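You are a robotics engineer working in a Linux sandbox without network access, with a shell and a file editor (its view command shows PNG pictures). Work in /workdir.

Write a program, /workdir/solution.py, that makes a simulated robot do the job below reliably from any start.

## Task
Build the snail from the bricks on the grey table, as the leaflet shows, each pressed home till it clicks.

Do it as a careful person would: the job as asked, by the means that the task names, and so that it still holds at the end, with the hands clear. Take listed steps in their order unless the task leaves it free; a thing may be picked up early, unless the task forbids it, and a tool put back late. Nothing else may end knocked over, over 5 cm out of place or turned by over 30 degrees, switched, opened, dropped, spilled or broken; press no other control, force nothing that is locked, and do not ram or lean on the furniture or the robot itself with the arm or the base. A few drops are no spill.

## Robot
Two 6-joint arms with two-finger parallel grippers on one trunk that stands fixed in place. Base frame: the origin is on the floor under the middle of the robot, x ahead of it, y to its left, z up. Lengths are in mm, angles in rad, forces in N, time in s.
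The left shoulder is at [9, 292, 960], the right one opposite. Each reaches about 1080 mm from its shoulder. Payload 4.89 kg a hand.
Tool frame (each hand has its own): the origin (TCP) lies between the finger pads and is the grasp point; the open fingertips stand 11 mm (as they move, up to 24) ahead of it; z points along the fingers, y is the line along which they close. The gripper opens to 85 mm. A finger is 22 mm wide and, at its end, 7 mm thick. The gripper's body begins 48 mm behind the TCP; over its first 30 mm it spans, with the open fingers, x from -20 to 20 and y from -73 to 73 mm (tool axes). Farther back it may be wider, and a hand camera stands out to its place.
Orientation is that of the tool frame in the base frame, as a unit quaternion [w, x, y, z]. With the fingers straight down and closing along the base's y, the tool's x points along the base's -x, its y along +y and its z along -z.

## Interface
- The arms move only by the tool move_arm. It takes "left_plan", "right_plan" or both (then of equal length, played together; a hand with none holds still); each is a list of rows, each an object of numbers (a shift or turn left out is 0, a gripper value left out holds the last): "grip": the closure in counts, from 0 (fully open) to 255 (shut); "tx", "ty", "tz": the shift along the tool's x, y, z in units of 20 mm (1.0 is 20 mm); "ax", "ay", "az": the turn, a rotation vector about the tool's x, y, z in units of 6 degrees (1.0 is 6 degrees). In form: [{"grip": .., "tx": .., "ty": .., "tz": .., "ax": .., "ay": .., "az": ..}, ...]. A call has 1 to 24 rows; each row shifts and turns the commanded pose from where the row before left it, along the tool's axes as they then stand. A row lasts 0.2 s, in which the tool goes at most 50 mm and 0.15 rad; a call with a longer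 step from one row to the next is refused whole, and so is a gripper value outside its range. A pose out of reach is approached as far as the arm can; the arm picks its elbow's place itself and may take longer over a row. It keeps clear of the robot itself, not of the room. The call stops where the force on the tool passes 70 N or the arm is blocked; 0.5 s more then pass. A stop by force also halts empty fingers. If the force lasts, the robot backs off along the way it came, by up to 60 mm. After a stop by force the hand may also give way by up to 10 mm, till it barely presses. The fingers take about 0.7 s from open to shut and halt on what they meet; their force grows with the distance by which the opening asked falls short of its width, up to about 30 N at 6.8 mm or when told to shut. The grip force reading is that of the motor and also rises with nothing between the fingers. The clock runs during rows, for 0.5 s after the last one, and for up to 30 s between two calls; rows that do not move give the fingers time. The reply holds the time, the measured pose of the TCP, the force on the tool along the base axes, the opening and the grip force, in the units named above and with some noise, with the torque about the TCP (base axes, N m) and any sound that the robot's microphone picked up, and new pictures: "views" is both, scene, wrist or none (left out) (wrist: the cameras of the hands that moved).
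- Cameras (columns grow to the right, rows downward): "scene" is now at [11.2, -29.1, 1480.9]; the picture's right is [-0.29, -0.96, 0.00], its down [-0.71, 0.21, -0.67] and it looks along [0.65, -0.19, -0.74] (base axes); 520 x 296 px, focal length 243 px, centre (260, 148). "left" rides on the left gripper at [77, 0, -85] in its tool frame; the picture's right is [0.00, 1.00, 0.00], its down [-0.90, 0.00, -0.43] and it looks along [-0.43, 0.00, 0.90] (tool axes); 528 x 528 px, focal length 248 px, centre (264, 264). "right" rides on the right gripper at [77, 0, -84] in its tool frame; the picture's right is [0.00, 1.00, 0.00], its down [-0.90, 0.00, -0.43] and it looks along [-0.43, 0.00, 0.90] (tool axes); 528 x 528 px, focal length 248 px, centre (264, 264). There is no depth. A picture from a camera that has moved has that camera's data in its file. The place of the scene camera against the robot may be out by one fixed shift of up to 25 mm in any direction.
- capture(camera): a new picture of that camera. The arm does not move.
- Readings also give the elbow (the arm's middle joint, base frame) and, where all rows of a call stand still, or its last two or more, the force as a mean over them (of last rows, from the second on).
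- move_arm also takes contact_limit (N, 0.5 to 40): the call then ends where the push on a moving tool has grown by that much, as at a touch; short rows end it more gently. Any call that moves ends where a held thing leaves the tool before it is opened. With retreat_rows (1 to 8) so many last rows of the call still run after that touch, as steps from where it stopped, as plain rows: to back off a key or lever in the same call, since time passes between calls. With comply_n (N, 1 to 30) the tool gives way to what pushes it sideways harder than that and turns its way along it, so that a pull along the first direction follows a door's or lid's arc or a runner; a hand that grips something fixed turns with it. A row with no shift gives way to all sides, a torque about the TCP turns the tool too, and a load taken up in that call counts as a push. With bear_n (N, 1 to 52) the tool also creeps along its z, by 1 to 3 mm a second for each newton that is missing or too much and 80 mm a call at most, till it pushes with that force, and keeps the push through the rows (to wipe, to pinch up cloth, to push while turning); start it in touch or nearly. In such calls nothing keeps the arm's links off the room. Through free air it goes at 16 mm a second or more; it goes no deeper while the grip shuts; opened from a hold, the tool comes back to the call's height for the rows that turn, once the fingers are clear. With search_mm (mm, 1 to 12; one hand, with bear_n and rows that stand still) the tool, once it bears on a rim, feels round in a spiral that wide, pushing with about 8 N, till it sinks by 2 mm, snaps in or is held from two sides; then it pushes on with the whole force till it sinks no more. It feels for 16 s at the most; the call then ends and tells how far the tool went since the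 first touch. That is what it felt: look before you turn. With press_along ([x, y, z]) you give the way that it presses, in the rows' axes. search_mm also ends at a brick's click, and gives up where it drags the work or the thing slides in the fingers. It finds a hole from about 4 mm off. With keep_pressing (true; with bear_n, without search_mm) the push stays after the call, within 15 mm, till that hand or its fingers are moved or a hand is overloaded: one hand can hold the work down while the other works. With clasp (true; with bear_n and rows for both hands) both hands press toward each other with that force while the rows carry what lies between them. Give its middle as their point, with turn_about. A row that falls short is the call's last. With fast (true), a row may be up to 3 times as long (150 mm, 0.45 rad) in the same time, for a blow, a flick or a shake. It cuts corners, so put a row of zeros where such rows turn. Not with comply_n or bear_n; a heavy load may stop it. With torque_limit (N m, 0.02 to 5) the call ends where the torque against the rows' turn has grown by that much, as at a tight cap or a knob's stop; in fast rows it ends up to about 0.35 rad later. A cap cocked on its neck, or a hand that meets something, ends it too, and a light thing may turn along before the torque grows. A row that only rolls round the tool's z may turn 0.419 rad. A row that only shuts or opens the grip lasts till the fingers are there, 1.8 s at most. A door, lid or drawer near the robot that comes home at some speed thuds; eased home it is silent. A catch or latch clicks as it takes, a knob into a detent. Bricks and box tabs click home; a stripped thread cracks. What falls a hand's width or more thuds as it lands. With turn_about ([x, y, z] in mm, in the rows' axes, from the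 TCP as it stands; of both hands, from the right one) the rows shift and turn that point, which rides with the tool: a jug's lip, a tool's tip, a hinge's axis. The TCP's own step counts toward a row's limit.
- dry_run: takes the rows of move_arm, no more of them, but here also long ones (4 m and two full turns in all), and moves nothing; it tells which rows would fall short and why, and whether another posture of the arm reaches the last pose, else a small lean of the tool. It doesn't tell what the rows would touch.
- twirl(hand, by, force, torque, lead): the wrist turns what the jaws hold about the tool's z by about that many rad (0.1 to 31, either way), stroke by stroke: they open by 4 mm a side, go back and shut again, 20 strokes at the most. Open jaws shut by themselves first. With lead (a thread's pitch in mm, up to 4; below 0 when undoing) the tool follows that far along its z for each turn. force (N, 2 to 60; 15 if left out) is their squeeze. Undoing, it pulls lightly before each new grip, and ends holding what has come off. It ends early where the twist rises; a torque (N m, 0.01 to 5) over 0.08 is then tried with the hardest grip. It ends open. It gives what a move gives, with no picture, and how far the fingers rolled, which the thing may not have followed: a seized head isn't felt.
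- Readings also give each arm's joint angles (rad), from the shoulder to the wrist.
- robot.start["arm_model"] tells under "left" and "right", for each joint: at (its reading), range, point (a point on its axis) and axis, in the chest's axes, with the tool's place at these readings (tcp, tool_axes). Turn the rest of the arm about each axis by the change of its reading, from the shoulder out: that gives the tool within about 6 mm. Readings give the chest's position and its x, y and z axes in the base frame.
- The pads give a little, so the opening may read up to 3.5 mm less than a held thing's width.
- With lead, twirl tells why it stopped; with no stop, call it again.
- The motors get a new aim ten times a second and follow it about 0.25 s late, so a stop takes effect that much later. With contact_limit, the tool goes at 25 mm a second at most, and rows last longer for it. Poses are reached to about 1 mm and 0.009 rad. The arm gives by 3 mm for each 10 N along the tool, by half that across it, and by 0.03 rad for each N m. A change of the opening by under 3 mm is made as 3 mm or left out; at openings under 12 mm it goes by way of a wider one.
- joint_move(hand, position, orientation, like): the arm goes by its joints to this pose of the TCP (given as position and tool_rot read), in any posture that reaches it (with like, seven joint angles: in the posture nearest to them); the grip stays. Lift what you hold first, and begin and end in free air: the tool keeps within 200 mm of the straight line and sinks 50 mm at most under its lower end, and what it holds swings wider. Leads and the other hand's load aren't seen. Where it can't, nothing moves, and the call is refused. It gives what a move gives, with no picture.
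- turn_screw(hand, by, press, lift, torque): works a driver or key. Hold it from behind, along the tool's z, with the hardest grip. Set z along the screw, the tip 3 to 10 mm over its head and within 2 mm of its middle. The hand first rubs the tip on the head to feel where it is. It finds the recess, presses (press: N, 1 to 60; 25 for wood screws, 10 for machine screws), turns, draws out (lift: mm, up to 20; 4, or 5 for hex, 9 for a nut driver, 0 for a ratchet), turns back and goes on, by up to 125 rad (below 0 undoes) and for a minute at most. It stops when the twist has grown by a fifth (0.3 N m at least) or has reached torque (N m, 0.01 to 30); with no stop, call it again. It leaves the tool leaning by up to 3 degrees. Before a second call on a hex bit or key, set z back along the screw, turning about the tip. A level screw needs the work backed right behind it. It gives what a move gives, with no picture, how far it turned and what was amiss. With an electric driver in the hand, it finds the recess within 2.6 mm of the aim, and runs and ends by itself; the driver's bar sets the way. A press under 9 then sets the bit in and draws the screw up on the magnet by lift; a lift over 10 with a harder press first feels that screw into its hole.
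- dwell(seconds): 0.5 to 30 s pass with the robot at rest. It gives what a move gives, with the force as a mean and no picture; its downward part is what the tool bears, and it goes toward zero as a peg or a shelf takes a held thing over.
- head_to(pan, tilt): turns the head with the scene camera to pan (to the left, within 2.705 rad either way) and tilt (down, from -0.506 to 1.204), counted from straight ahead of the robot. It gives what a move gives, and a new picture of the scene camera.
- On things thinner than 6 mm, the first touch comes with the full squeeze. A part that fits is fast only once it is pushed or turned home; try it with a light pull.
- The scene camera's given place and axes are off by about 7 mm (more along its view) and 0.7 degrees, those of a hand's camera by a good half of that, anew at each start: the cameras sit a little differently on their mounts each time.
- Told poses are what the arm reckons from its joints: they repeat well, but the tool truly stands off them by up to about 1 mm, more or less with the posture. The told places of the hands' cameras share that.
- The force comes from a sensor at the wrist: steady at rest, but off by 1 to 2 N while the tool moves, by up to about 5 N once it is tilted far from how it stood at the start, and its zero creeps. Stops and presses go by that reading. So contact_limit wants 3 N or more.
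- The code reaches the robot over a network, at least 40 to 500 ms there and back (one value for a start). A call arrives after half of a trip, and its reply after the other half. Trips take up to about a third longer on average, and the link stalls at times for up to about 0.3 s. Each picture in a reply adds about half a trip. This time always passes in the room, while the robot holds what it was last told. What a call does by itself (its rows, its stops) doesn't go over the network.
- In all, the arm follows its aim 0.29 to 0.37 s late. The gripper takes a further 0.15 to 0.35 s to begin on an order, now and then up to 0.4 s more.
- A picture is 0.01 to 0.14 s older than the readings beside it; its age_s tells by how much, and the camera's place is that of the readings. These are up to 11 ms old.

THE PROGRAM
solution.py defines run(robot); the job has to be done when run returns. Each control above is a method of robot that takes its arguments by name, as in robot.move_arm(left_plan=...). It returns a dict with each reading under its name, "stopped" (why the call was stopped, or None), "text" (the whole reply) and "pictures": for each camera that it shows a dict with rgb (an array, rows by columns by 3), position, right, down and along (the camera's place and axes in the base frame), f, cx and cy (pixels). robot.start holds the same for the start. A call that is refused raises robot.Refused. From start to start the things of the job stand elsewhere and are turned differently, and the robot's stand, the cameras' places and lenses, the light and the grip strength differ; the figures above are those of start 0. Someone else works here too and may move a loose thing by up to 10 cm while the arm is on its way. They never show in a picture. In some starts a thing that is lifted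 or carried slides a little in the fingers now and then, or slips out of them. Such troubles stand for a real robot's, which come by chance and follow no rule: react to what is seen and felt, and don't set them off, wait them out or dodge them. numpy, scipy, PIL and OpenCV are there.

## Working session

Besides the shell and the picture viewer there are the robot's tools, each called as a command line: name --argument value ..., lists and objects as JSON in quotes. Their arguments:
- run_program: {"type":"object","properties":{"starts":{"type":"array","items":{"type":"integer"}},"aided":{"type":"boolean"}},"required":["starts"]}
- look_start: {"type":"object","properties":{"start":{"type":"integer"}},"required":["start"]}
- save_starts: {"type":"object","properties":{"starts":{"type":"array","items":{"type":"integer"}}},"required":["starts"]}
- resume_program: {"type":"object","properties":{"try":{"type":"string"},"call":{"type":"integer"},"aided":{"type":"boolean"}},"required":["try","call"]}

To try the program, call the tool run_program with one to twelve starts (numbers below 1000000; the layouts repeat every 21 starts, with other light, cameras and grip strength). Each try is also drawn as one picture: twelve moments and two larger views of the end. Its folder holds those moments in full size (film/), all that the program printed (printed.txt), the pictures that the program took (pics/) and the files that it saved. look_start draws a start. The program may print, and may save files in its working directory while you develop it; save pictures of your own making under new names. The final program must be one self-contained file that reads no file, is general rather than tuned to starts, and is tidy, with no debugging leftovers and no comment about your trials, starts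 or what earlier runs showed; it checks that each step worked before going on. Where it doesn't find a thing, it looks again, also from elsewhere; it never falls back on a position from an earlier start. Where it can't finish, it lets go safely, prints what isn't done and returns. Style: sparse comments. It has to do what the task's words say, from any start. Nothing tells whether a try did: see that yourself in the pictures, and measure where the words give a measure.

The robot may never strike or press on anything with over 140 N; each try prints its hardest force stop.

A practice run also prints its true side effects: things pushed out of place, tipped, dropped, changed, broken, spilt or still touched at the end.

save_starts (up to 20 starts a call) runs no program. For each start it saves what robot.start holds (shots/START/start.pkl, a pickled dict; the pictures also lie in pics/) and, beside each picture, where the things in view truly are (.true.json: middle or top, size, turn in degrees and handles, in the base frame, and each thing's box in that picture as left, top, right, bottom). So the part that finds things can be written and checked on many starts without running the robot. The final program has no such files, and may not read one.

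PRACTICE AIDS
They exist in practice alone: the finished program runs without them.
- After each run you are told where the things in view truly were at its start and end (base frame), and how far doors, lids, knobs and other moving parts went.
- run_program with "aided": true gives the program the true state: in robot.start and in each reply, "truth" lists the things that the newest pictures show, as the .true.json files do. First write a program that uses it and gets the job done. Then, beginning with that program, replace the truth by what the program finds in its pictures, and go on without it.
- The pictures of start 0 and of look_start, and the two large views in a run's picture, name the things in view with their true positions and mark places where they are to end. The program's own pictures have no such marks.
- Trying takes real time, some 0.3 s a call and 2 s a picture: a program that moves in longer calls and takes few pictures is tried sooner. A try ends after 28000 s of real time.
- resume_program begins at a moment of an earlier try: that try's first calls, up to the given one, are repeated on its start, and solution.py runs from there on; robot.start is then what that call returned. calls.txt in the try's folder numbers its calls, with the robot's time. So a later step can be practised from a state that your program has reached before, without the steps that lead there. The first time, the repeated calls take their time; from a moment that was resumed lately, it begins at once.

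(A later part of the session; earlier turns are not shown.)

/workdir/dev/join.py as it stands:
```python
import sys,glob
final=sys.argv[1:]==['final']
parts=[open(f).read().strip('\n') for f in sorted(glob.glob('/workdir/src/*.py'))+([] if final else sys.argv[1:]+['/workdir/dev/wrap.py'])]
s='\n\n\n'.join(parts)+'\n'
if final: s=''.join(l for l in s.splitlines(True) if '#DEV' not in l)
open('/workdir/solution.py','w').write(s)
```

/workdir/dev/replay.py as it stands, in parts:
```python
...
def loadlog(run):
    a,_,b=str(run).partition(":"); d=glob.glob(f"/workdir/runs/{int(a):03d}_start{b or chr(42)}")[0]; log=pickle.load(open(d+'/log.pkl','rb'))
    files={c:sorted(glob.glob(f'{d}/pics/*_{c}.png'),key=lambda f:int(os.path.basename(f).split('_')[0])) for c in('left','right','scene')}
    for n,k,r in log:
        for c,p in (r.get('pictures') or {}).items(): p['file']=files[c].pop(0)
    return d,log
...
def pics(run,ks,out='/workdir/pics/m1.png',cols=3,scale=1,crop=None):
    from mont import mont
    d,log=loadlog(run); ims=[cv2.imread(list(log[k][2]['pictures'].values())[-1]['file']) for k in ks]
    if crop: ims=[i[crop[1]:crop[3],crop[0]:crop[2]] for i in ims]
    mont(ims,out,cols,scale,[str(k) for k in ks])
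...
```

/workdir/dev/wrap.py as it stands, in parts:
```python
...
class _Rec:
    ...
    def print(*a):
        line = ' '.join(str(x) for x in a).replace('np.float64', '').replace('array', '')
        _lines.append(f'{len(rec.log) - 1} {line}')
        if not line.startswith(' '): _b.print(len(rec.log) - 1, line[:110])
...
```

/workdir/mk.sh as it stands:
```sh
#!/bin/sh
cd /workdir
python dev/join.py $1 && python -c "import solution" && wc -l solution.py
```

```bash
cd /workdir && sed -n '/take pink/,/take yellow/p' runs/021_start80/full.txt | cut -c1-160; sed -n '/take red/,/take white/p' runs/021_start67/full.txt | cut -c1-160;  sed -n '/take blue slope/,/take white/p' runs/021_start72/full.txt | cut -c1-160
```

```text
131  take pink 2x2 248.3
137    hold [-0.71 -1.16 -5.65] [ 0.36  1.04 -0.07]
139    hold [-0.28 -0.33  0.04] [0.25 0.26 0.15]
141    hover (([-0.15, -0.41,  6.36]), (0.48))
142    press False (([ 0.05, -0.31,  2.96]), (0.36)) [0.5, -0.4, 2.3]
142    measure False True (([-0.15, -0.27,  3.26]), (0.41))
143    wiggle False 3.2 (([ 0.75, -1.17,  3.36]), (1.49))
147    top False 4.5 [0.4, -1.0, 5.7]
149    measure False True (([0.45, 1.36, 3.61]), (1.58))
152    hold [0.24 0.5  1.26] [-0.38 -1.05  1.64]
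153    hover (([0.01, 0.25, 7.17]), (0.3))
154    press False (([-0.09,  0.15,  2.87]), (0.22)) [0.7, -0.8, 1.6]
154    measure False True (([0.88, 0.82, 3.82]), (1.29))
155    wiggle False 3.1 (([ 1.33, -0.52,  3.62]), (1.52))
159    top False 3.6 [0.6, 0.1, 3.6]
161    measure False True (([ 0.14, -0.76,  2.84]), (0.82))
164    hold [-0.33 -0.08 -0.01] [-0.27 -0.78 -0.06]
165    hover (([ 0.51, -0.29,  6.38]), (0.61))
166    press True (([-0.7 , -0.26, -5.82]), (0.77)) [0.6, -0.5, 9.4]
167    measure True True (([ 0.16, -0.5 , -0.  ]), (0.57))
168  take yellow 2x3 316.8
103  take red 2x2 230.4
109    hold [ 0.56  0.76 -0.18] [ 0.03  2.57 -1.04]
111    hold [-0.66 -0.12  0.04] [ 0.07  1.78 -0.14]
112    hover (([-0.4 , -0.11,  6.25]), (0.43))
113    press False (([-0.05,  0.07,  4.25]), (0.1)) [-0.4, 0.2, 1.4]
113    measure False True (([-0.68,  0.09,  4.35]), (0.72))
114    wiggle True 0.3 (([ 0.54, -0.18,  0.35]), (0.6))
115    measure True True (([ 0.31,  0.41, -0.  ]), (0.58))
116  take pink 2x2 262.7
122    hold [-0.83  1.22 -0.55] [ 0.05  1.23 -0.33]
124    hold [-0.52 -0.02 -0.34] [ 0.22  0.93 -0.12]
128    hover (([0.49, 0.02, 6.33]), (0.61))
129    press False (([0.41, 0.08, 3.83]), (0.53)) [-0.2, 0.2, 0.3]
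129    measure False True (([0.61, 0.17, 3.62]), (0.69))
130    wiggle True -0.5 (([ 1.33, -0.56, -0.58]), (1.48))
131    measure True True (([0.41, 0.1 , 0.  ]), (0.46))
132  take yellow 2x3 298.1
138    hold [ 0.26 -0.23 -0.28] [ 0.34 -0.49 -0.23]
140    hold [0.33 0.12 0.01] [ 0.42 -0.56  0.08]
144    hover (([-0.42, -0.35,  6.08]), (0.63))
145    press False (([-0.12, -1.15,  4.38]), (1.24)) [-0.6, 0.6, 1.4]
145    measure False True (([ 0.23, -1.25,  4.14]), (1.34))
146    wiggle True 0.1 (([ 0.9 , -0.41, -0.02]), (1.04))
147    measure True True (([-0.01, -0.13, -0.  ]), (0.15))
148  take blue slope 333.8
154    hold [-0.6   0.01 -0.35] [-0.56 -0.22 -1.11]
156    hold [ 0.62 -0.03 -0.39] [-0.32 -0.55 -0.07]
157    hover (([0.04, 0.44, 6.32]), (0.52))
158    press False (([0.14, 0.14, 4.02]), (0.26)) [0.3, 0.7, 0.6]
158    measure False True (([0.28, 0.13, 3.99]), (0.33))
159    wiggle True 0.1 (([ 0.46, -0.32,  0.07]), (0.58))
160    measure True True (([-0.53, -0.62, -0.01]), (0.85))
161  take blue slope 367.9
167    hold [ 1.1   0.79 -0.51] [ 0.86 -1.58 -1.22]
169    hold [ 0.74 -0.17 -0.21] [ 0.64 -2.03 -0.38]
170    hover (([ 0.05, -0.17,  7.04]), (0.3))
171    press False (([-0.39, -0.28,  3.56]), (0.56)) [-0.2, 0.0, 0.1]
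171    measure False True (([ 0.56, -0.86,  2.94]), (1.06))
172    wiggle True -0.4 (([ 0.94,  0.08, -0.75]), (0.99))
173    measure True True (([-0.52, -0.18,  0.  ]), (0.55))
174  take white round 400.1
149  take blue slope 295.3
156    hold [-0.36  0.54 -0.27] [-0.04 -0.72  0.48]
158    hold [ 0.55  0.06 -0.31] [ 0.12 -0.35 -0.08]
159    hover (([-0.48, -0.47,  6.45]), (0.68))
160    press True (([-0.42, -0.35, -0.16]), (0.56)) [0.1, -0.3, 0.9]
161    measure True True (([ 0.15,  0.22, -0.  ]), (0.29))
162  take blue slope 323.4
170    hold [ 0.95 -0.26 -0.19] [ 0.03 -1.19  0.2 ]
172    hold [0.05 0.07 0.21] [-0.05 -0.42 -0.09]
173    hover (([0.09, 0.39, 6.59]), (0.45))
174    press False (([-0.36,  0.61, -0.6 ]), (0.75)) [0.6, -0.5, 0.4]
174    measure False True (([-0.19, -0.21, -0.45]), (0.36))
178    top True -0.2 [0.5, -0.3, 3.9]
180    measure True True (([ 0.2 ,  0.17, -0.  ]), (0.27))
181  take white round 361.8
```

```bash
cd /workdir && ./mk.sh dev/e8.py
```

```text
1738 solution.py
```

run_program --starts '[71,65,68,69,75,77]' --aided true

```text
start 71: the program ran to its end; ended at 879 s after 402 calls; force stops 0; side effects: none; picture: runs/022_start71/film.png
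truly, at the start (base frame, mm): green base plate middle [871.0, -378.0, 745.0], turned -49.0 degrees; yellow two-by-two sloped brick middle [637.0, -213.0, 752.0], turned 75.0 degrees; yellow two-by-four brick middle [1048.0, -579.0, 752.0], turned -105.0 degrees; yellow two-by-three brick middle [738.0, -299.0, 752.0], turned 154.0 degrees; blue two-by-four brick middle [886.0, -555.0, 752.0], turned 127.0 degrees; yellow two-by-two brick middle [825.0, -475.0, 752.0], turned -173.0 degrees; red two-by-two brick middle [954.0, -533.0, 752.0], turned -13.0 degrees; pink two-by-two brick middle [790.0, -195.0, 752.0], turned 14.0 degrees; yellow two-by-three brick middle [542.0, -111.0, 752.0], turned 105.0 degrees; blue two-by-two sloped brick middle [652.0, -127.0, 752.0], turned 9.0 degrees; blue two-by-two sloped brick middle [577.0, 35.0, 752.0], turned -154.0 degrees; white round brick middle [704.0, -242.0, 752.0], turned -119.0 degrees
truly, at the end (base frame, mm): green base plate middle [871.0, -377.0, 745.0], turned -49.0 degrees; yellow two-by-two sloped brick middle [828.0, -329.0, 758.0], turned 131.0 degrees; yellow two-by-three brick middle [907.0, -419.0, 797.0], turned 131.0 degrees; blue two-by-four brick middle [860.0, -365.0, 777.0], turned 131.0 degrees; yellow two-by-two brick middle [902.0, -413.0, 777.0], turned -49.0 degrees; red two-by-two brick middle [849.0, -353.0, 797.0], turned 132.0 degrees; pink two-by-two brick middle [870.0, -377.0, 796.0], turned -139.0 degrees; yellow two-by-three brick middle [897.0, -407.0, 758.0], turned 131.0 degrees; blue two-by-two sloped brick middle [849.0, -353.0, 816.0], turned 132.0 degrees; blue two-by-two sloped brick middle [870.0, -377.0, 816.0], turned -48.0 degrees; white round brick middle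 [902.0, -413.0, 816.0], turned -139.0 degrees; snail leaflet middle [975.0, -227.0, 887.0], turned -45.0 degrees
23 relocate yellow 2x4 1.0 pitch 0.42 0.42 left 1.0 63
70 DROP plate yellow 2x3
70 again: the yellow 2x3 left the fingers
85 again: the yellow 2x3 left the fingers
135 DROP struct yellow 2x2
135 again: the yellow 2x2 left the fingers
145 relocate yellow 2x2 -1.0 pitch -0.7 0.88 left -0.0 31
161 relocate yellow 2x2 -0.0 pitch -0.56 0.85 left 0.99 31
191 DROP tilt red 2x2
191 again: the red 2x2 left the fingers
199 relocate red 2x2 -1.0 pitch -0.7 0.87 left 0.0 31
215 relocate red 2x2 0.02 pitch -0.7 0.85 left 1.0 31
245 DROP edge pink 2x2
245 again: the pink 2x2 left the fingers
253 relocate pink 2x2 0.94 pitch -0.14 0.19 left 1.0 31
276 relocate yellow 2x3 0.93 pitch -0.14 0.23 left 1.0 47
319 DROP edge blue slope
319 again: the blue slope left the fingers
321 relocate blue slope 1.0 pitch -0.0 0.0 left 1.0 31
353 DROP tilt white round
353 again: the white round left the fingers
361 relocate white round -1.0 pitch -0.7 0.86 left 0.0 32
377 relocate white round 0.02 pitch -0.7 0.85 left 1.0 32
402 the snail is built

start 65: the program ran to its end; ended at 935 s after 443 calls; force stops 0; side effects: none; picture: runs/022_start65/film.png
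truly, at the start (base frame, mm): green base plate middle [781.0, -348.0, 745.0], turned -163.0 degrees; yellow two-by-two sloped brick middle [641.0, -246.0, 752.0], turned 81.0 degrees; yellow two-by-four brick middle [951.0, -425.0, 752.0], turned 34.0 degrees; yellow two-by-three brick middle [648.0, -117.0, 752.0], turned -156.0 degrees; blue two-by-four brick middle [1006.0, -660.0, 752.0], turned -40.0 degrees; yellow two-by-two brick middle [497.0, -156.0, 752.0], turned -174.0 degrees; red two-by-two brick middle [906.0, -572.0, 752.0], turned 117.0 degrees; pink two-by-two brick middle [693.0, -213.0, 752.0], turned -58.0 degrees; yellow two-by-three brick middle [714.0, -147.0, 752.0], turned 161.0 degrees; blue two-by-two sloped brick middle [498.0, 11.0, 752.0], turned 63.0 degrees; blue two-by-two sloped brick middle [578.0, -101.0, 752.0], turned -42.0 degrees; white round brick middle [604.0, -313.0, 752.0], turned -119.0 degrees; snail leaflet middle [892.0, -156.0, 887.0], turned -48.0 degrees
truly, at the end (base frame, mm): green base plate middle [784.0, -353.0, 745.0], turned -162.0 degrees; yellow two-by-two sloped brick middle [723.0, -372.0, 758.0], turned -162.0 degrees; yellow two-by-four brick middle [769.0, -358.0, 758.0], turned 18.0 degrees; yellow two-by-three brick middle [838.0, -336.0, 797.0], turned -162.0 degrees; blue two-by-four brick middle [769.0, -358.0, 777.0], turned -162.0 degrees; yellow two-by-two brick middle [830.0, -338.0, 777.0], turned -162.0 degrees; pink two-by-two brick middle [785.0, -353.0, 796.0], turned -162.0 degrees; yellow two-by-three brick middle [823.0, -341.0, 758.0], turned -162.0 degrees; blue two-by-two sloped brick middle [785.0, -353.0, 816.0], turned 18.0 degrees; blue two-by-two sloped brick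 middle [754.0, -363.0, 816.0], turned -162.0 degrees; white round brick middle [830.0, -338.0, 816.0], turned -72.0 degrees; snail leaflet middle [892.0, -156.0, 887.0], turned -48.0 degrees
54 DROP struct yellow 2x3
54 again: the yellow 2x3 left the fingers
62 relocate yellow 2x3 1.0 pitch -0.0 -0.01 left 1.0 47
80 again: the yellow 2x3 left the fingers
105 relocate blue 2x4 1.0 pitch -0.28 -0.28 left 1.0 31
123 DROP plate blue 2x4
123 again: the blue 2x4 left the fingers
131 relocate blue 2x4 -0.94 pitch -0.56 0.66 left -0.0 31
148 relocate blue 2x4 0.0 pitch -0.7 0.87 left 1.0 31
184 DROP roll yellow 2x2
184 again: the yellow 2x2 left the fingers
218 DROP struct red 2x2
218 again: the red 2x2 left the fingers
226 relocate red 2x2 -1.0 pitch -0.7 0.93 left 0.0 31
242 relocate red 2x2 0.01 pitch 0.42 -0.98 left 0.99 31
275 DROP struct pink 2x2
275 again: the pink 2x2 left the fingers
294 relocate pink 2x2 -1.0 pitch -0.7 0.81 left 0.0 31
310 relocate pink 2x2 0.01 pitch -0.7 0.86 left 1.0 31
340 DROP roll yellow 2x3
340 again: the yellow 2x3 left the fingers
386 DROP tilt white round
386 again: the white round left the fingers
394 relocate white round -1.0 pitch -0.7 0.86 left 0.0 32
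395 again: no room for the fingers
397 relocate white round -1.0 pitch -0.7 0.86 left -0.0 32
414 relocate white round 0.03 pitch -0.56 0.85 left 0.99 32
415 again: no room for the fingers
417 relocate white round 0.03 pitch 0.56 -0.98 left 1.0 32
443 the snail is built

start 68: the program ran to its end; ended at 631 s after 266 calls; force stops 0; side effects: none; picture: runs/022_start68/film.png
truly, at the start (base frame, mm): green base plate middle [818.0, -407.0, 745.0], turned -124.0 degrees; yellow two-by-two sloped brick middle [570.0, -145.0, 752.0], turned 4.0 degrees; yellow two-by-four brick middle [964.0, -465.0, 752.0], turned -155.0 degrees; yellow two-by-three brick middle [660.0, -264.0, 752.0], turned -38.0 degrees; blue two-by-four brick middle [954.0, -604.0, 752.0], turned -21.0 degrees; yellow two-by-two brick middle [775.0, -297.0, 752.0], turned -10.0 degrees; red two-by-two brick middle [842.0, -523.0, 752.0], turned -26.0 degrees; pink two-by-two brick middle [725.0, -345.0, 752.0], turned -19.0 degrees; yellow two-by-three brick middle [526.0, -208.0, 752.0], turned 59.0 degrees; blue two-by-two sloped brick middle [640.0, -125.0, 752.0], turned 117.0 degrees; blue two-by-two sloped brick middle [651.0, -329.0, 752.0], turned -145.0 degrees; white round brick middle [706.0, -199.0, 752.0], turned 160.0 degrees
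truly, at the end (base frame, mm): green base plate middle [816.0, -407.0, 745.0], turned -124.0 degrees; yellow two-by-two sloped brick middle [780.0, -460.0, 758.0], turned -124.0 degrees; yellow two-by-four brick middle [807.0, -420.0, 758.0], turned -124.0 degrees; yellow two-by-three brick middle [839.0, -374.0, 758.0], turned 56.0 degrees; blue two-by-four brick middle [807.0, -420.0, 777.0], turned 56.0 degrees; yellow two-by-two brick middle [843.0, -367.0, 777.0], turned -34.0 degrees; red two-by-two brick middle [798.0, -433.0, 797.0], turned -125.0 degrees; pink two-by-two brick middle [816.0, -407.0, 796.0], turned -34.0 degrees; yellow two-by-three brick middle [848.0, -361.0, 797.0], turned 56.0 degrees; blue two-by-two sloped brick middle [798.0, -433.0, 816.0], turned -125.0 degrees; blue two-by-two sloped brick middle [816.0, -407.0, 816.0], turned 56.0 degrees; white round brick middle [843.0, -367.0, 816.0], turned 56.0 degrees; snail leaflet middle [955.0, -212.0, 887.0], turned -43.0 degrees
148 DROP plate blue slope
148 again: the blue slope left the fingers
169 relocate blue slope -0.76 pitch -0.7 0.98 left 0.73 31
187 DROP struct blue slope
187 again: the blue slope left the fingers
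205 relocate blue slope -0.75 pitch -0.84 0.85 left 0.75 31
212 again: the blue slope left the fingers
220 relocate blue slope -0.76 pitch -0.84 0.85 left 0.74 31
250 DROP roll white round
250 again: the white round left the fingers
266 the snail is built

start 69: the program ran to its end; ended at 471 s after 177 calls; force stops 0; side effects: none; picture: runs/022_start69/film.png
truly, at the start (base frame, mm): green base plate middle [768.0, -317.0, 745.0], turned 33.0 degrees; yellow two-by-two sloped brick middle [484.0, -141.0, 752.0], turned 9.0 degrees; yellow two-by-four brick middle [963.0, -419.0, 752.0], turned -43.0 degrees; yellow two-by-three brick middle [878.0, -356.0, 752.0], turned 16.0 degrees; blue two-by-four brick middle [872.0, -496.0, 752.0], turned 112.0 degrees; yellow two-by-two brick middle [562.0, -182.0, 752.0], turned -76.0 degrees; red two-by-two brick middle [832.0, -407.0, 752.0], turned 24.0 degrees; pink two-by-two brick middle [576.0, -13.0, 752.0], turned -46.0 degrees; yellow two-by-three brick middle [756.0, 1.0, 752.0], turned 34.0 degrees; blue two-by-two sloped brick middle [688.0, -175.0, 752.0], turned 17.0 degrees; blue two-by-two sloped brick middle [584.0, -112.0, 752.0], turned -17.0 degrees; white round brick middle [618.0, -209.0, 752.0], turned -41.0 degrees
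truly, at the end (base frame, mm): green base plate middle [770.0, -317.0, 745.0], turned 33.0 degrees; yellow two-by-two sloped brick middle [716.0, -352.0, 758.0], turned -147.0 degrees; yellow two-by-four brick middle [757.0, -326.0, 758.0], turned 33.0 degrees; yellow two-by-three brick middle [804.0, -296.0, 758.0], turned 33.0 degrees; blue two-by-four brick middle [872.0, -496.0, 752.0], turned 112.0 degrees; yellow two-by-two brick middle [562.0, -182.0, 752.0], turned -76.0 degrees; red two-by-two brick middle [832.0, -407.0, 752.0], turned 24.0 degrees; pink two-by-two brick middle [576.0, -13.0, 752.0], turned -46.0 degrees; yellow two-by-three brick middle [756.0, 1.0, 752.0], turned 34.0 degrees; blue two-by-two sloped brick middle [688.0, -175.0, 752.0], turned 17.0 degrees; blue two-by-two sloped brick middle [584.0, -112.0, 752.0], turned -17.0 degrees; white round brick middle [618.0, -209.0, 752.0], turned -41.0 degrees; snail leaflet middle [967.0, -246.0, 887.0], turned -43.0 degrees
62 DROP struct yellow 2x3
62 again: the yellow 2x3 left the fingers
88 again: the blue 2x4 is not where it was
96 again: the blue 2x4 is not where it was
104 again: the blue 2x4 is not where it was
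112 again: the blue 2x4 is not where it was
120 again: the blue 2x4 is not where it was
128 again: the blue 2x4 is not where it was
136 again: the blue 2x4 is not where it was
144 again: the blue 2x4 is not where it was
152 again: the blue 2x4 is not where it was
160 again: the blue 2x4 is not where it was
168 again: the blue 2x4 is not where it was
176 again: the blue 2x4 is not where it was
176 stopped: too many mishaps
177 not built in: blue 2x4, yellow 2x2, red 2x2, pink 2x2, yellow 2x3, blue slope, blue slope, white round

start 75: the program ran to its end; ended at 42 s after 29 calls; force stops 0; side effects: none; picture: runs/022_start75/film.png
truly, at the start (base frame, mm): green base plate middle [950.0, -475.0, 745.0], turned 58.0 degrees; yellow two-by-two sloped brick middle [656.0, -188.0, 752.0], turned -95.0 degrees; yellow two-by-four brick middle [828.0, -444.0, 752.0], turned 52.0 degrees; yellow two-by-three brick middle [721.0, -360.0, 752.0], turned -148.0 degrees; blue two-by-four brick middle [1096.0, -562.0, 752.0], turned -3.0 degrees; yellow two-by-two brick middle [825.0, -353.0, 752.0], turned 21.0 degrees; red two-by-two brick middle [988.0, -670.0, 752.0], turned 31.0 degrees; pink two-by-two brick middle [693.0, -274.0, 752.0], turned 71.0 degrees; yellow two-by-three brick middle [624.0, -328.0, 752.0], turned -65.0 degrees; blue two-by-two sloped brick middle [498.0, -72.0, 752.0], turned -177.0 degrees; blue two-by-two sloped brick middle [779.0, -193.0, 752.0], turned -2.0 degrees; white round brick middle [541.0, 36.0, 752.0], turned 17.0 degrees; snail leaflet middle [920.0, -170.0, 887.0], turned -47.0 degrees
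truly, at the end (base frame, mm): green base plate middle [950.0, -475.0, 745.0], turned 58.0 degrees; yellow two-by-two sloped brick middle [656.0, -188.0, 752.0], turned -95.0 degrees; yellow two-by-four brick middle [828.0, -444.0, 752.0], turned 52.0 degrees; yellow two-by-three brick middle [721.0, -360.0, 752.0], turned -148.0 degrees; blue two-by-four brick middle [1096.0, -562.0, 752.0], turned -3.0 degrees; yellow two-by-two brick middle [825.0, -353.0, 752.0], turned 21.0 degrees; red two-by-two brick middle [988.0, -670.0, 752.0], turned 31.0 degrees; pink two-by-two brick middle [693.0, -274.0, 752.0], turned 71.0 degrees; yellow two-by-three brick middle [624.0, -328.0, 752.0], turned -65.0 degrees; blue two-by-two sloped brick middle [498.0, -72.0, 752.0], turned -177.0 degrees; blue two-by-two sloped brick middle [779.0, -193.0, 752.0], turned -2.0 degrees; white round brick middle [541.0, 36.0, 752.0], turned 17.0 degrees
28 stopped: the plate was not found
29 not built in: yellow 2x4, yellow slope, yellow 2x3, blue 2x4, yellow 2x2, red 2x2, pink 2x2, yellow 2x3, blue

start 77: the program ran to its end; ended at 535 s after 219 calls; force stops 0; side effects: none; picture: runs/022_start77/film.png
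truly, at the start (base frame, mm): green base plate middle [954.0, -494.0, 745.0], turned 30.0 degrees; yellow two-by-two sloped brick middle [718.0, -248.0, 752.0], turned -89.0 degrees; yellow two-by-four brick middle [824.0, -402.0, 752.0], turned -126.0 degrees; yellow two-by-three brick middle [729.0, -149.0, 752.0], turned 147.0 degrees; blue two-by-four brick middle [1069.0, -682.0, 752.0], turned -47.0 degrees; yellow two-by-two brick middle [655.0, -343.0, 752.0], turned 164.0 degrees; red two-by-two brick middle [734.0, -332.0, 752.0], turned 27.0 degrees; pink two-by-two brick middle [514.0, -161.0, 752.0], turned 160.0 degrees; yellow two-by-three brick middle [870.0, -292.0, 752.0], turned 127.0 degrees; blue two-by-two sloped brick middle [635.0, -118.0, 752.0], turned 162.0 degrees; blue two-by-two sloped brick middle [529.0, -80.0, 752.0], turned 42.0 degrees; white round brick middle [447.0, -87.0, 752.0], turned 100.0 degrees
truly, at the end (base frame, mm): green base plate middle [886.0, -512.0, 745.0], turned 31.0 degrees; yellow two-by-two sloped brick middle [831.0, -545.0, 758.0], turned -149.0 degrees; yellow two-by-four brick middle [873.0, -520.0, 758.0], turned -149.0 degrees; yellow two-by-three brick middle [729.0, -149.0, 752.0], turned 147.0 degrees; blue two-by-four brick middle [873.0, -520.0, 777.0], turned -149.0 degrees; yellow two-by-two brick middle [927.0, -487.0, 777.0], turned 31.0 degrees; red two-by-two brick middle [859.0, -528.0, 796.0], turned 31.0 degrees; pink two-by-two brick middle [891.0, -548.0, 762.0], turned -62.0 degrees; yellow two-by-three brick middle [921.0, -491.0, 758.0], turned -149.0 degrees; blue two-by-two sloped brick middle [635.0, -118.0, 752.0], turned 162.0 degrees; blue two-by-two sloped brick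 middle [529.0, -80.0, 752.0], turned 42.0 degrees; white round brick middle [447.0, -87.0, 752.0], turned 100.0 degrees
66 relocate blue 2x4 1.0 pitch -0.7 -0.7 left 1.0 31
84 DROP struct blue 2x4
84 again: the blue 2x4 left the fingers
116 DROP struct yellow 2x2
116 again: the yellow 2x2 left the fingers
126 relocate yellow 2x2 0.0 pitch 0.42 -0.98 left 0.99 31
157 DROP plate red 2x2
157 again: the red 2x2 left the fingers
165 relocate red 2x2 0.93 pitch -0.0 0.37 left 1.0 31
195 DROP plate pink 2x2
195 again: the pink 2x2 left the fingers
218 stopped: the pink 2x2 cannot be taken
219 not built in: pink 2x2, yellow 2x3, blue slope, blue slope, white round
```

```bash
cd /workdir && cat runs/022_start75/full.txt | cut -c1-200; python dev/replay.py calls 22:75 | cut -c1-130; sed -n '/take blue 2x4/,+6p' runs/022_start69/full.txt | head -14 | cut -c1-200; python dev/replay.py calls 22:69 84 100 | cut -c1-130
```

```text
28 stopped: the plate was not found
29 not built in: yellow 2x4, yellow slope, yellow 2x3, blue 2x4, yellow 2x2, red 2x2, pink 2x2, yellow 2x3, blue slope, blue slope, white round
1 move 9 [329.4, 129.6, 1250.1] 85.0 [0.7, -0.5, -0.8]   
2 move 7 [373.0, -578.1, 1024.7] 85.0 [1.1, 0.4, -2.3]   PIC
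3 move 4 [366.7, -478.5, 1024.3] 85.0 [0.1, -0.1, -2.3]   PIC
4 move 24 g 0 [354.8, -476.4, 1024.9] 85.0 [1.4, 0.7, -2.0]   
5 move 3 [379.0, -490.7, 1011.4] 85.0 [1.6, 0.1, -2.2]   PIC
6 move 11 g 0 [378.9, -490.7, 1011.3] 85.0 [1.3, -0.1, -1.9]   PIC
7 move 10 g 0 [378.9, -490.7, 1011.3] 85.0 [1.0, -0.3, -2.0]   PIC
8 move 13 g 0 [378.9, -490.7, 1011.3] 85.0 [1.2, 0.2, -2.0]   PIC
9 move 9 g 0 [378.9, -490.7, 1011.3] 85.0 [1.4, 0.1, -2.2]   PIC
10 move 12 g 0 [378.9, -490.7, 1011.3] 85.0 [1.0, -0.2, -2.2]   PIC
11 move 13 g 0 [378.9, -490.7, 1011.3] 85.0 [1.2, 0.2, -2.1]   PIC
12 move 15 g 0 [378.9, -490.7, 1011.3] 85.0 [1.2, 0.1, -2.1]   PIC
13 move 10 g 0 [378.9, -490.7, 1011.3] 85.0 [1.3, -0.3, -2.1]   PIC
14 move 11 g 0 [378.9, -490.7, 1011.3] 85.0 [1.2, -0.1, -2.2]   PIC
15 move 17 g 0 [378.9, -490.7, 1011.3] 85.0 [1.6, -0.1, -2.2]   PIC
16 move 16 g 0 [378.9, -490.7, 1011.3] 85.0 [1.2, 0.2, -2.0]   PIC
17 move 12 g 0 [378.9, -490.7, 1011.3] 85.0 [1.1, -0.2, -2.1]   PIC
18 move 10 g 0 [378.9, -490.7, 1011.3] 85.0 [1.3, 0.0, -2.2]   PIC
19 move 14 g 0 [378.9, -490.7, 1011.3] 85.0 [1.2, 0.0, -2.1]   PIC
20 move 10 g 0 [378.9, -490.7, 1011.3] 85.0 [1.0, -0.2, -1.9]   PIC
21 move 15 g 0 [378.9, -490.7, 1011.3] 85.0 [1.1, -0.1, -1.9]   PIC
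22 move 14 g 0 [378.9, -490.7, 1011.3] 85.0 [1.1, 0.1, -2.1]   PIC
23 move 18 g 0 [378.9, -490.7, 1011.3] 85.0 [1.1, -0.2, -2.0]   PIC
24 move 16 g 0 [378.9, -490.7, 1011.3] 85.0 [1.2, -0.3, -2.1]   PIC
25 move 13 g 0 [378.9, -490.7, 1011.3] 85.0 [1.1, 0.0, -2.5]   PIC
26 move 11 g 0 [378.9, -490.7, 1011.3] 85.0 [1.0, -0.1, -2.3]   PIC
27 move 18 g 0 [378.9, -490.7, 1011.3] 85.0 [1.3, -0.1, -2.2]   PIC
28 move 9 g 0 [378.9, -490.7, 1011.3] 85.0 [1.2, -0.1, -2.2]   PIC
29 move 1 [378.9, -490.7, 1011.3] 85.0 [1.4, -0.1, -2.2]   
87  take blue 2x4 224.2
88 again: the blue 2x4 is not where it was
95  take blue 2x4 246.6
96 again: the blue 2x4 is not where it was
103  take blue 2x4 269.1
104 again: the blue 2x4 is not where it was
111  take blue 2x4 291.4
119  take blue 2x4 313.1
120 again: the blue 2x4 is not where it was
127  take blue 2x4 335.3
128 again: the blue 2x4 is not where it was
135  take blue 2x4 356.9
136 again: the blue 2x4 is not where it was
143  take blue 2x4 378.8
84 move 17 34 [803.7, -294.8, 793.8] 0.0 [-0.4, 0.1, 3.3] click ight hand): the force on the tool changed by as mu 
85 move 1 [802.4, -295.8, 804.9] 0.0 [-0.6, -0.1, -0.7]   
86 move 2 g 117 [802.3, -295.7, 805.1] 46.0 [-0.2, 0.0, -0.3]   PIC
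87 move 1 [802.3, -295.7, 833.0] 46.0 [-0.4, 0.0, -0.7]   
88 move 14 g 117 [871.0, -496.1, 808.0] 46.0 [-0.6, 0.6, -0.5]   PIC
89 move 1 [871.3, -495.8, 833.3] 46.0 [-0.4, 0.0, -0.5]   
90 move 6 g 0 [787.7, -361.7, 868.3] 85.2 [-0.1, -0.3, -0.6]   PIC
91 move 3 g 0 [820.5, -338.1, 873.5] 85.2 [-1.3, -0.6, -0.3]   PIC
92 move 4 g 0 [849.9, -438.1, 874.0] 85.2 [-0.3, 0.6, 0.0]   PIC
93 move 5 g 0 [950.5, -554.5, 873.0] 85.2 [-0.5, 0.4, -0.2]   PIC
94 move 9 g 0 [1007.6, -634.8, 859.9] 85.2 [-1.6, 0.6, 0.4]   PIC
95 move 13 g 0 [676.9, -316.3, 873.8] 85.2 [0.1, -0.2, -0.4]   PIC
96 move 9 g 117 [871.1, -496.5, 808.1] 46.0 [-0.5, 0.1, -0.3]   PIC
97 move 1 [871.0, -496.0, 832.7] 46.0 [-0.4, -0.1, -0.5]   
98 move 6 g 0 [786.8, -360.7, 868.9] 85.2 [-0.2, 0.0, -0.2]   PIC
99 move 3 g 0 [821.5, -337.8, 873.4] 85.2 [-0.4, -0.7, 0.3]   PIC
```

```bash
cd /workdir && python - <<'E'
import sys; sys.path[:0]=['dev']
from replay import *
d,log=loadlog('22:75')
ks=[k for k in range(1,len(log)) if log[k][2].get('pictures')]
print(ks); pics('22:75',ks[:12],cols=4,scale=0.7)
E
```

```text
[2, 3, 5, 6, 7, 8, 9, 10, 11, 12, 13, 14, 15, 16, 17, 18, 19, 20, 21, 22, 23, 24, 25, 26, 27, 28]
```

```bash
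cd /workdir && ls && wc -l src/*.py && cat mk.sh && cat src/a_core.py src/c_arm.py
```

```text
dev
mk.sh
pics
runs
shots
solution.py
src
start0
  189 src/a_core.py
  301 src/b_vision.py
  102 src/c_arm.py
  270 src/d_table.py
  274 src/e_hand.py
  547 src/f_build.py
 1683 total
#!/bin/sh
cd /workdir
python dev/join.py $1 && python -c "import solution" && wc -l solution.py
"""Builds the leaflet's snail with one arm and its hand camera. Lengths in mm, angles in rad."""
import contextlib
import functools
import itertools

import cv2
import numpy as np
from scipy.optimize import least_squares
from scipy.spatial import ConvexHull
from scipy.spatial.distance import cdist
from scipy.spatial.transform import Rotation

PITCH, HIGH, STUD, STUD_RADIUS, THICK = 16.0, 19.2, 4.0, 4.7, 6.4
UP = np.array([0.0, 0.0, 1.0])

# The leaflet's bricks in order: colour, kind, middle along the plate, layer, turn, where along the brick to press.
SNAIL = [("yellow", "2x4", -16, 0, 0, 0), ("yellow", "slope", -64, 0, np.pi, -8), ("yellow", "2x3", 40, 0, 0, 0),
         ("blue", "2x4", -16, 1, 0, 0), ("yellow", "2x2", 48, 1, 0, 0),
         ("red", "2x2", -32, 2, 0, 0), ("pink", "2x2", 0, 2, 0, 0),
         ("yellow", "2x3", 56, 2, 0, -8),
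         ("blue", "slope", -32, 3, np.pi, -8), ("blue", "slope", 0, 3, 0, -8),
         ("white", "round", 48, 3, 0, 0)]
HUES = {"pink": (-50, -10), "red": (-10, 16), "yellow": (16, 62), "green": (95, 180), "blue": (198, 250)}
COLOURS = ["white", *HUES]


class Mishap(Exception):
    """A step went wrong; the work goes on from a fresh look."""


class GiveUp(Exception):
    pass


# ---------------------------------------------------------------- geometry

def norm(v):
    return np.linalg.norm(v, axis=-1)


def unit(v):
    return v / np.maximum(norm(v), 1e-9)[..., None]


def wrap(angle, period=2 * np.pi):
    return (angle + period / 2) % period - period / 2


def heading(angle):
    return np.array([np.cos(angle), np.sin(angle), 0.0])


def turn(vector):
    return cv2.Rodrigues(np.array(vector, float))[0]


def rotvec(matrix):
    return Rotation.from_matrix(matrix).as_rotvec()


def frame(origin=(0, 0, 0), axes=None):
    T = np.eye(4)
    T[:3, 3] = origin
    if axes is not None:
        T[:3, :3] = axes
    return T


def flat(x, y, z, yaw):
    return frame((x, y, z), turn((0, 0, yaw)))


def nudge(step):
    return frame(step[:3], turn(step[3:]))


def inv(T):
    return frame(-T[:3, :3].T @ T[:3, 3], T[:3, :3].T)


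def apply(T, points):
    return np.asarray(points) @ T[:3, :3].T + T[:3, 3]


def yaw_of(T):
    return np.arctan2(T[1, 0], T[0, 0])


def box(xs, ys, zs):
    return np.array(list(itertools.product(xs, ys, zs)), float)


def planes_of(corners):
    return np.unique(ConvexHull(corners).equations.round(6), axis=0)


def outside(planes, points):
    """How far points lie outside a convex body, at least."""
    return (points @ planes[:, :-1].T + planes[:, -1]).max(-1)


class Shape:
    """A convex body with studs on top; the origin is the middle of its underside."""

    def __init__(self, corners, studs, symmetry):
        self.corners, self.studs, self.symmetry = corners, studs, symmetry
        self.size = np.ptp(corners, axis=0)
        hull = ConvexHull(corners)
        self.planes = planes_of(corners)
        self.outline = np.vstack([corners, (studs[:, None] + box((-3.5, 3.5), (-3.5, 3.5), [0])).reshape(-1, 3)])
        self.outline = self.outline[ConvexHull(self.outline).vertices]
        self.middle = UP * studs[0, 2] / 2
        self.bounds = planes_of(np.vstack([corners, corners + UP * STUD * (corners[:, 2:] == self.size[2])]))
        normals, samples = hull.equations[:, :3], []
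        for i, k in itertools.product(range(len(normals)), range(3)):
            j = hull.neighbors[i, k]
            if j > i and normals[i] @ normals[j] < 0.999:
                a, b = corners[np.delete(hull.simplices[i], k)]
                count = int(np.clip(norm(b - a) / 3, 1, 24))
                for s in (np.arange(count) + 0.5) / count:
                    samples.append([a + (b - a) * (0.04 + 0.92 * s), unit(b - a), normals[i], normals[j]])
        self.edge, self.tangent, self.face_a, self.face_b = np.array(samples).transpose(1, 0, 2)
        self.sharp = (self.face_a * self.face_b).sum(1) < 0.9

    def hides(self, eye, points):
        """Which points lie behind the body or a stud, all given in the shape's own frame."""
        rays = points - eye
        out = self.planes[:, :3] @ eye + self.planes[:, 3] + 0.3
        rate = rays @ self.planes[:, :3].T
        t = -out / np.where(abs(rate) < 1e-9, 1e-9, rate)
        hidden = np.where(rate < 0, t, 0).max(1) < np.where(rate >= 0, t, 1).min(1).clip(max=1)
        for level in self.studs[0, 2] - np.array([0.3, STUD / 2]):
            t = (level - eye[2]) / np.where(abs(rays[:, 2]) < 1e-9, 1e-9, rays[:, 2])
            crossing = eye[:2] + t[:, None] * rays[:, :2]
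            near = norm(crossing[:, None] - self.studs[:, :2]).min(1) < STUD_RADIUS + 0.5
            hidden |= near & (t > 0) & (t < 1)
        return hidden


def make_shapes():
    def grid(nx, ny, height):
        return box((np.arange(nx) - (nx - 1) / 2) * PITCH, (np.arange(ny) - (ny - 1) / 2) * PITCH, [height + STUD])

    def block(nx, ny, height):
        x, y = nx * PITCH / 2 - 0.4, ny * PITCH / 2 - 0.4
        return Shape(box((-x, x), (-y, y), (0, height)), grid(nx, ny, height), np.pi / (2 if nx == ny else 1))

    r = PITCH - 0.4
    profile = [(-r, 0), (r, 0), (r, THICK), (0, HIGH), (-r, HIGH)]
    slope = np.array([(x, y, z) for x, z in profile for y in (-r, r)])
    drum = np.array([heading(a) * (r + 0.2) + UP * z for a in np.arange(24) * np.pi / 12 for z in (0, HIGH)])
    return {"2x2": block(2, 2, HIGH), "2x3": block(3, 2, HIGH), "2x4": block(4, 2, HIGH),
            "slope": Shape(slope, grid(2, 2, HIGH)[:2], 2 * np.pi),
            "round": Shape(drum, grid(2, 2, HIGH), np.pi / 2), "plate": block(10, 6, THICK)}


SHAPES = make_shapes()


def fingertip(gap):
    """How far the fingertips stand ahead of the TCP."""
    return float(np.interp(gap, (0, 18, 33, 48, 65, 85), (24.0, 24.2, 23.3, 21.3, 17.5, 11.0)))


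def finger_parts(gap):
    """Convex parts of the gripper in the tool frame."""
    g, tip = gap / 2, fingertip(gap)
    parts = [box((-37, 37), (-32, 32), (-100, -68)), box((-20, 20), (-20, 20), (-70, -48))]
    for s in (-1, 1):
        knuckle = box((-14, 14), (s * (g + 5), s * (g + 27)), (tip - 52, tip - 35))
        parts.append(box((-11, 11), (s * g, s * (g + 7.5)), (tip - 38, tip)))
        parts.append(np.vstack([box((-8, 8), [s * (g + 8)], [tip - 8]),
                                box((-8, 8), (s * g, s * (g + 15)), [tip - 38])]))
        parts.append(np.vstack([box((-20, 20), (s * (g + 1), s * (g + 14)), (tip - 50, tip - 38)),
                                box((-20, 20), (s * 6, s * 20), [-70])]))
        parts.append(np.vstack([knuckle, box((-14, 14), (s * 50, s * (62 + gap / 8)), [tip - 92])]))
    return parts


@functools.cache
def hand_points(gap):
    """Points all over the gripper and its camera."""
    parts = finger_parts(gap) + [box((30, 92), (-15, 15), (-110, -72)), box((-57, -30), (-25, 25), (-135, -68))]
    parts.append(np.array([heading(a) * 42 + UP * z for a in np.arange(8) * np.pi / 4 for z in (-70, -240)]))
    points = [np.linspace(a, b, int(norm(b - a) / 14) + 2) for part in parts
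              for a, b in itertools.combinations(part, 2)]
    points = np.vstack(points)
    cell = np.where(points[:, 2:] > -20, 3, 12)
    return points[np.unique(np.c_[points // cell, cell], axis=0, return_index=True)[1]]
# ---------------------------------------------------------------- the arm

FINGERS_DOWN = np.diag([-1.0, 1.0, -1.0])


def tool_pose(position, yaw, pitch=0.0, roll=0.0):
    """Fingers down with the camera looking toward yaw; pitch swings the fingertips that way."""
    return frame(position, turn((0, 0, yaw)) @ turn((0, -pitch, 0)) @ turn((roll, 0, 0)) @ FINGERS_DOWN)


def raised(T, height):
    return frame(UP * height) @ T


class Arm:
    """One arm: its kinematics, and moves to poses in the base frame."""

    def __init__(self, robot, hand):
        self.robot, self.hand, self.clicks, self.pops = robot, hand, 0, 0
        self.read(robot.start)
        self.aim = self.pose
        model = robot.start["arm_model"][hand]
        point, axis = np.array(model["point"]), unit(np.array(model["axis"]))
        self.base = point[0] + robot.start["chest position"]
        self.upper, self.fore = (norm(np.cross(point[j] - point[i], axis[1])) for i, j in ((1, 3), (3, 4)))
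        self.offset, self.elbow_offset, self.fore_offset = ((point[i] - point[0]) @ axis[1] for i in (5, 3, 4))
        self.link = abs((point[6] - point[5]) @ axis[5])
        self.length = abs((model["tcp"] - point[5]) @ axis[6])
        self.spin_range = min(np.abs(model["range"][6]))

    def read(self, reply):
        self.reply = reply
        w, x, y, z = reply[self.hand + "_tool_rot"]
        self.pose = frame(reply[self.hand + "_position"], Rotation.from_quat([x, y, z, w]).as_matrix())
        self.gap = reply[self.hand + "_finger_gap"]
        self.clicks += str(reply.get("heard")).count("click")
        self.pops += str(reply.get("heard")).count("pop")

    def posture(self, T):
        """Wrist, forearm and elbow points, the reach to spare (none near the wrist's limit), the last joint's angle."""
        centre = T[:3, 3] - T[:3, 2] * self.length
        out = centre - self.base
        angle = np.arctan2(out[1], out[0]) - np.arcsin(np.clip(self.offset / norm(out[:2]), -1, 1))
        ahead, left = heading(angle), heading(angle + np.pi / 2)
        link = unit(np.cross(T[:3, 2], left))
        joint = centre - link * self.link
        r, z = (joint - self.base) @ ahead, joint[2] - self.base[2]
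        span = np.hypot(r, z)
        bend = np.arccos(np.clip((span ** 2 + self.upper ** 2 - self.fore ** 2) / (2 * span * self.upper), -1, 1))
        lift = np.arctan2(z, r) + bend
        elbow = self.base + self.upper * (ahead * np.cos(lift) + UP * np.sin(lift)) + left * self.fore_offset
        spin = np.arctan2(link @ T[:3, 1], -link @ T[:3, 0])
        chain = np.array([centre, joint, joint + left * (self.fore_offset - self.offset), elbow])
        bent = abs(T[:3, 2] @ left) < 0.8 and T[2, 2] < -0.5
        return chain, min(self.upper + self.fore - span, span - 230) * bent, spin

    def bearing(self, T):
        """The way to aim a push at T so that it acts straight down: the arm gives outward under load."""
        return 0.15 * unit((self.base - T[:3, 3]) * (1, 1, 0)) - UP

    def between(self, A, B, step=45.0, angle=0.14):
        """Poses along the straight line from A to B, turning the way that the last joint allows."""
        spin = self.posture(A)[2], self.posture(B)[2]
        swing = unit(np.cross(A[:3, 2], B[:3, 2])) * np.arccos(np.clip(A[:3, 2] @ B[:3, 2], -1, 1))
        roll = rotvec((turn(swing) @ A[:3, :3]).T @ B[:3, :3])[2]
        roll = spin[1] - spin[0] + wrap(roll - spin[1] + spin[0])
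        count = int(max(norm(B[:3, 3] - A[:3, 3]) / step, np.hypot(norm(swing), roll) / angle)) + 1
        return [frame(A[:3, 3] + (B[:3, 3] - A[:3, 3]) * s, turn(swing * s) @ A[:3, :3] @ turn(UP * roll * s))
                for s in np.arange(1, count + 1) / count]

    def call(self, rows, **options):
        self.read(self.robot.move_arm(**{self.hand + "_plan": rows}, **options))
        return self.reply["stopped"]

    def follow(self, poses, gap=None, look=False, **options):
        """Plays the poses as rows; returns why it was stopped, if it was."""
        rows, before = [], self.aim
        for T in poses:
            step = inv(before) @ T
            values = np.r_[step[:3, 3] / 20, np.degrees(rotvec(step[:3, :3])) / 6]
            rows.append(dict(zip(("tx", "ty", "tz", "ax", "ay", "az"), map(float, values))))
            before = T
        if gap is not None:
            rows[0]["grip"] = int(np.clip(round((85 - gap) * 3), 0, 255))
        if look:
            rows.append({"tx": 0.0})
        stopped = None
        while rows and not stopped:
            views = {"views": "wrist"} if look and len(rows) <= 24 else {}
            stopped = self.call(rows[:24], **views, **options)
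            rows = rows[24:]
        drift = inv(before) @ self.pose
        self.aim = before @ nudge(np.r_[drift[:3, 3], rotvec(drift[:3, :3])] * (1 if stopped else 0.6 * look))
        return stopped

    def go(self, T, step=45.0, **options):
        return self.follow(self.between(self.aim, T, step), **options)

    def grip(self, gap, look=False):
        return self.follow([self.aim], gap=gap, look=look)
```

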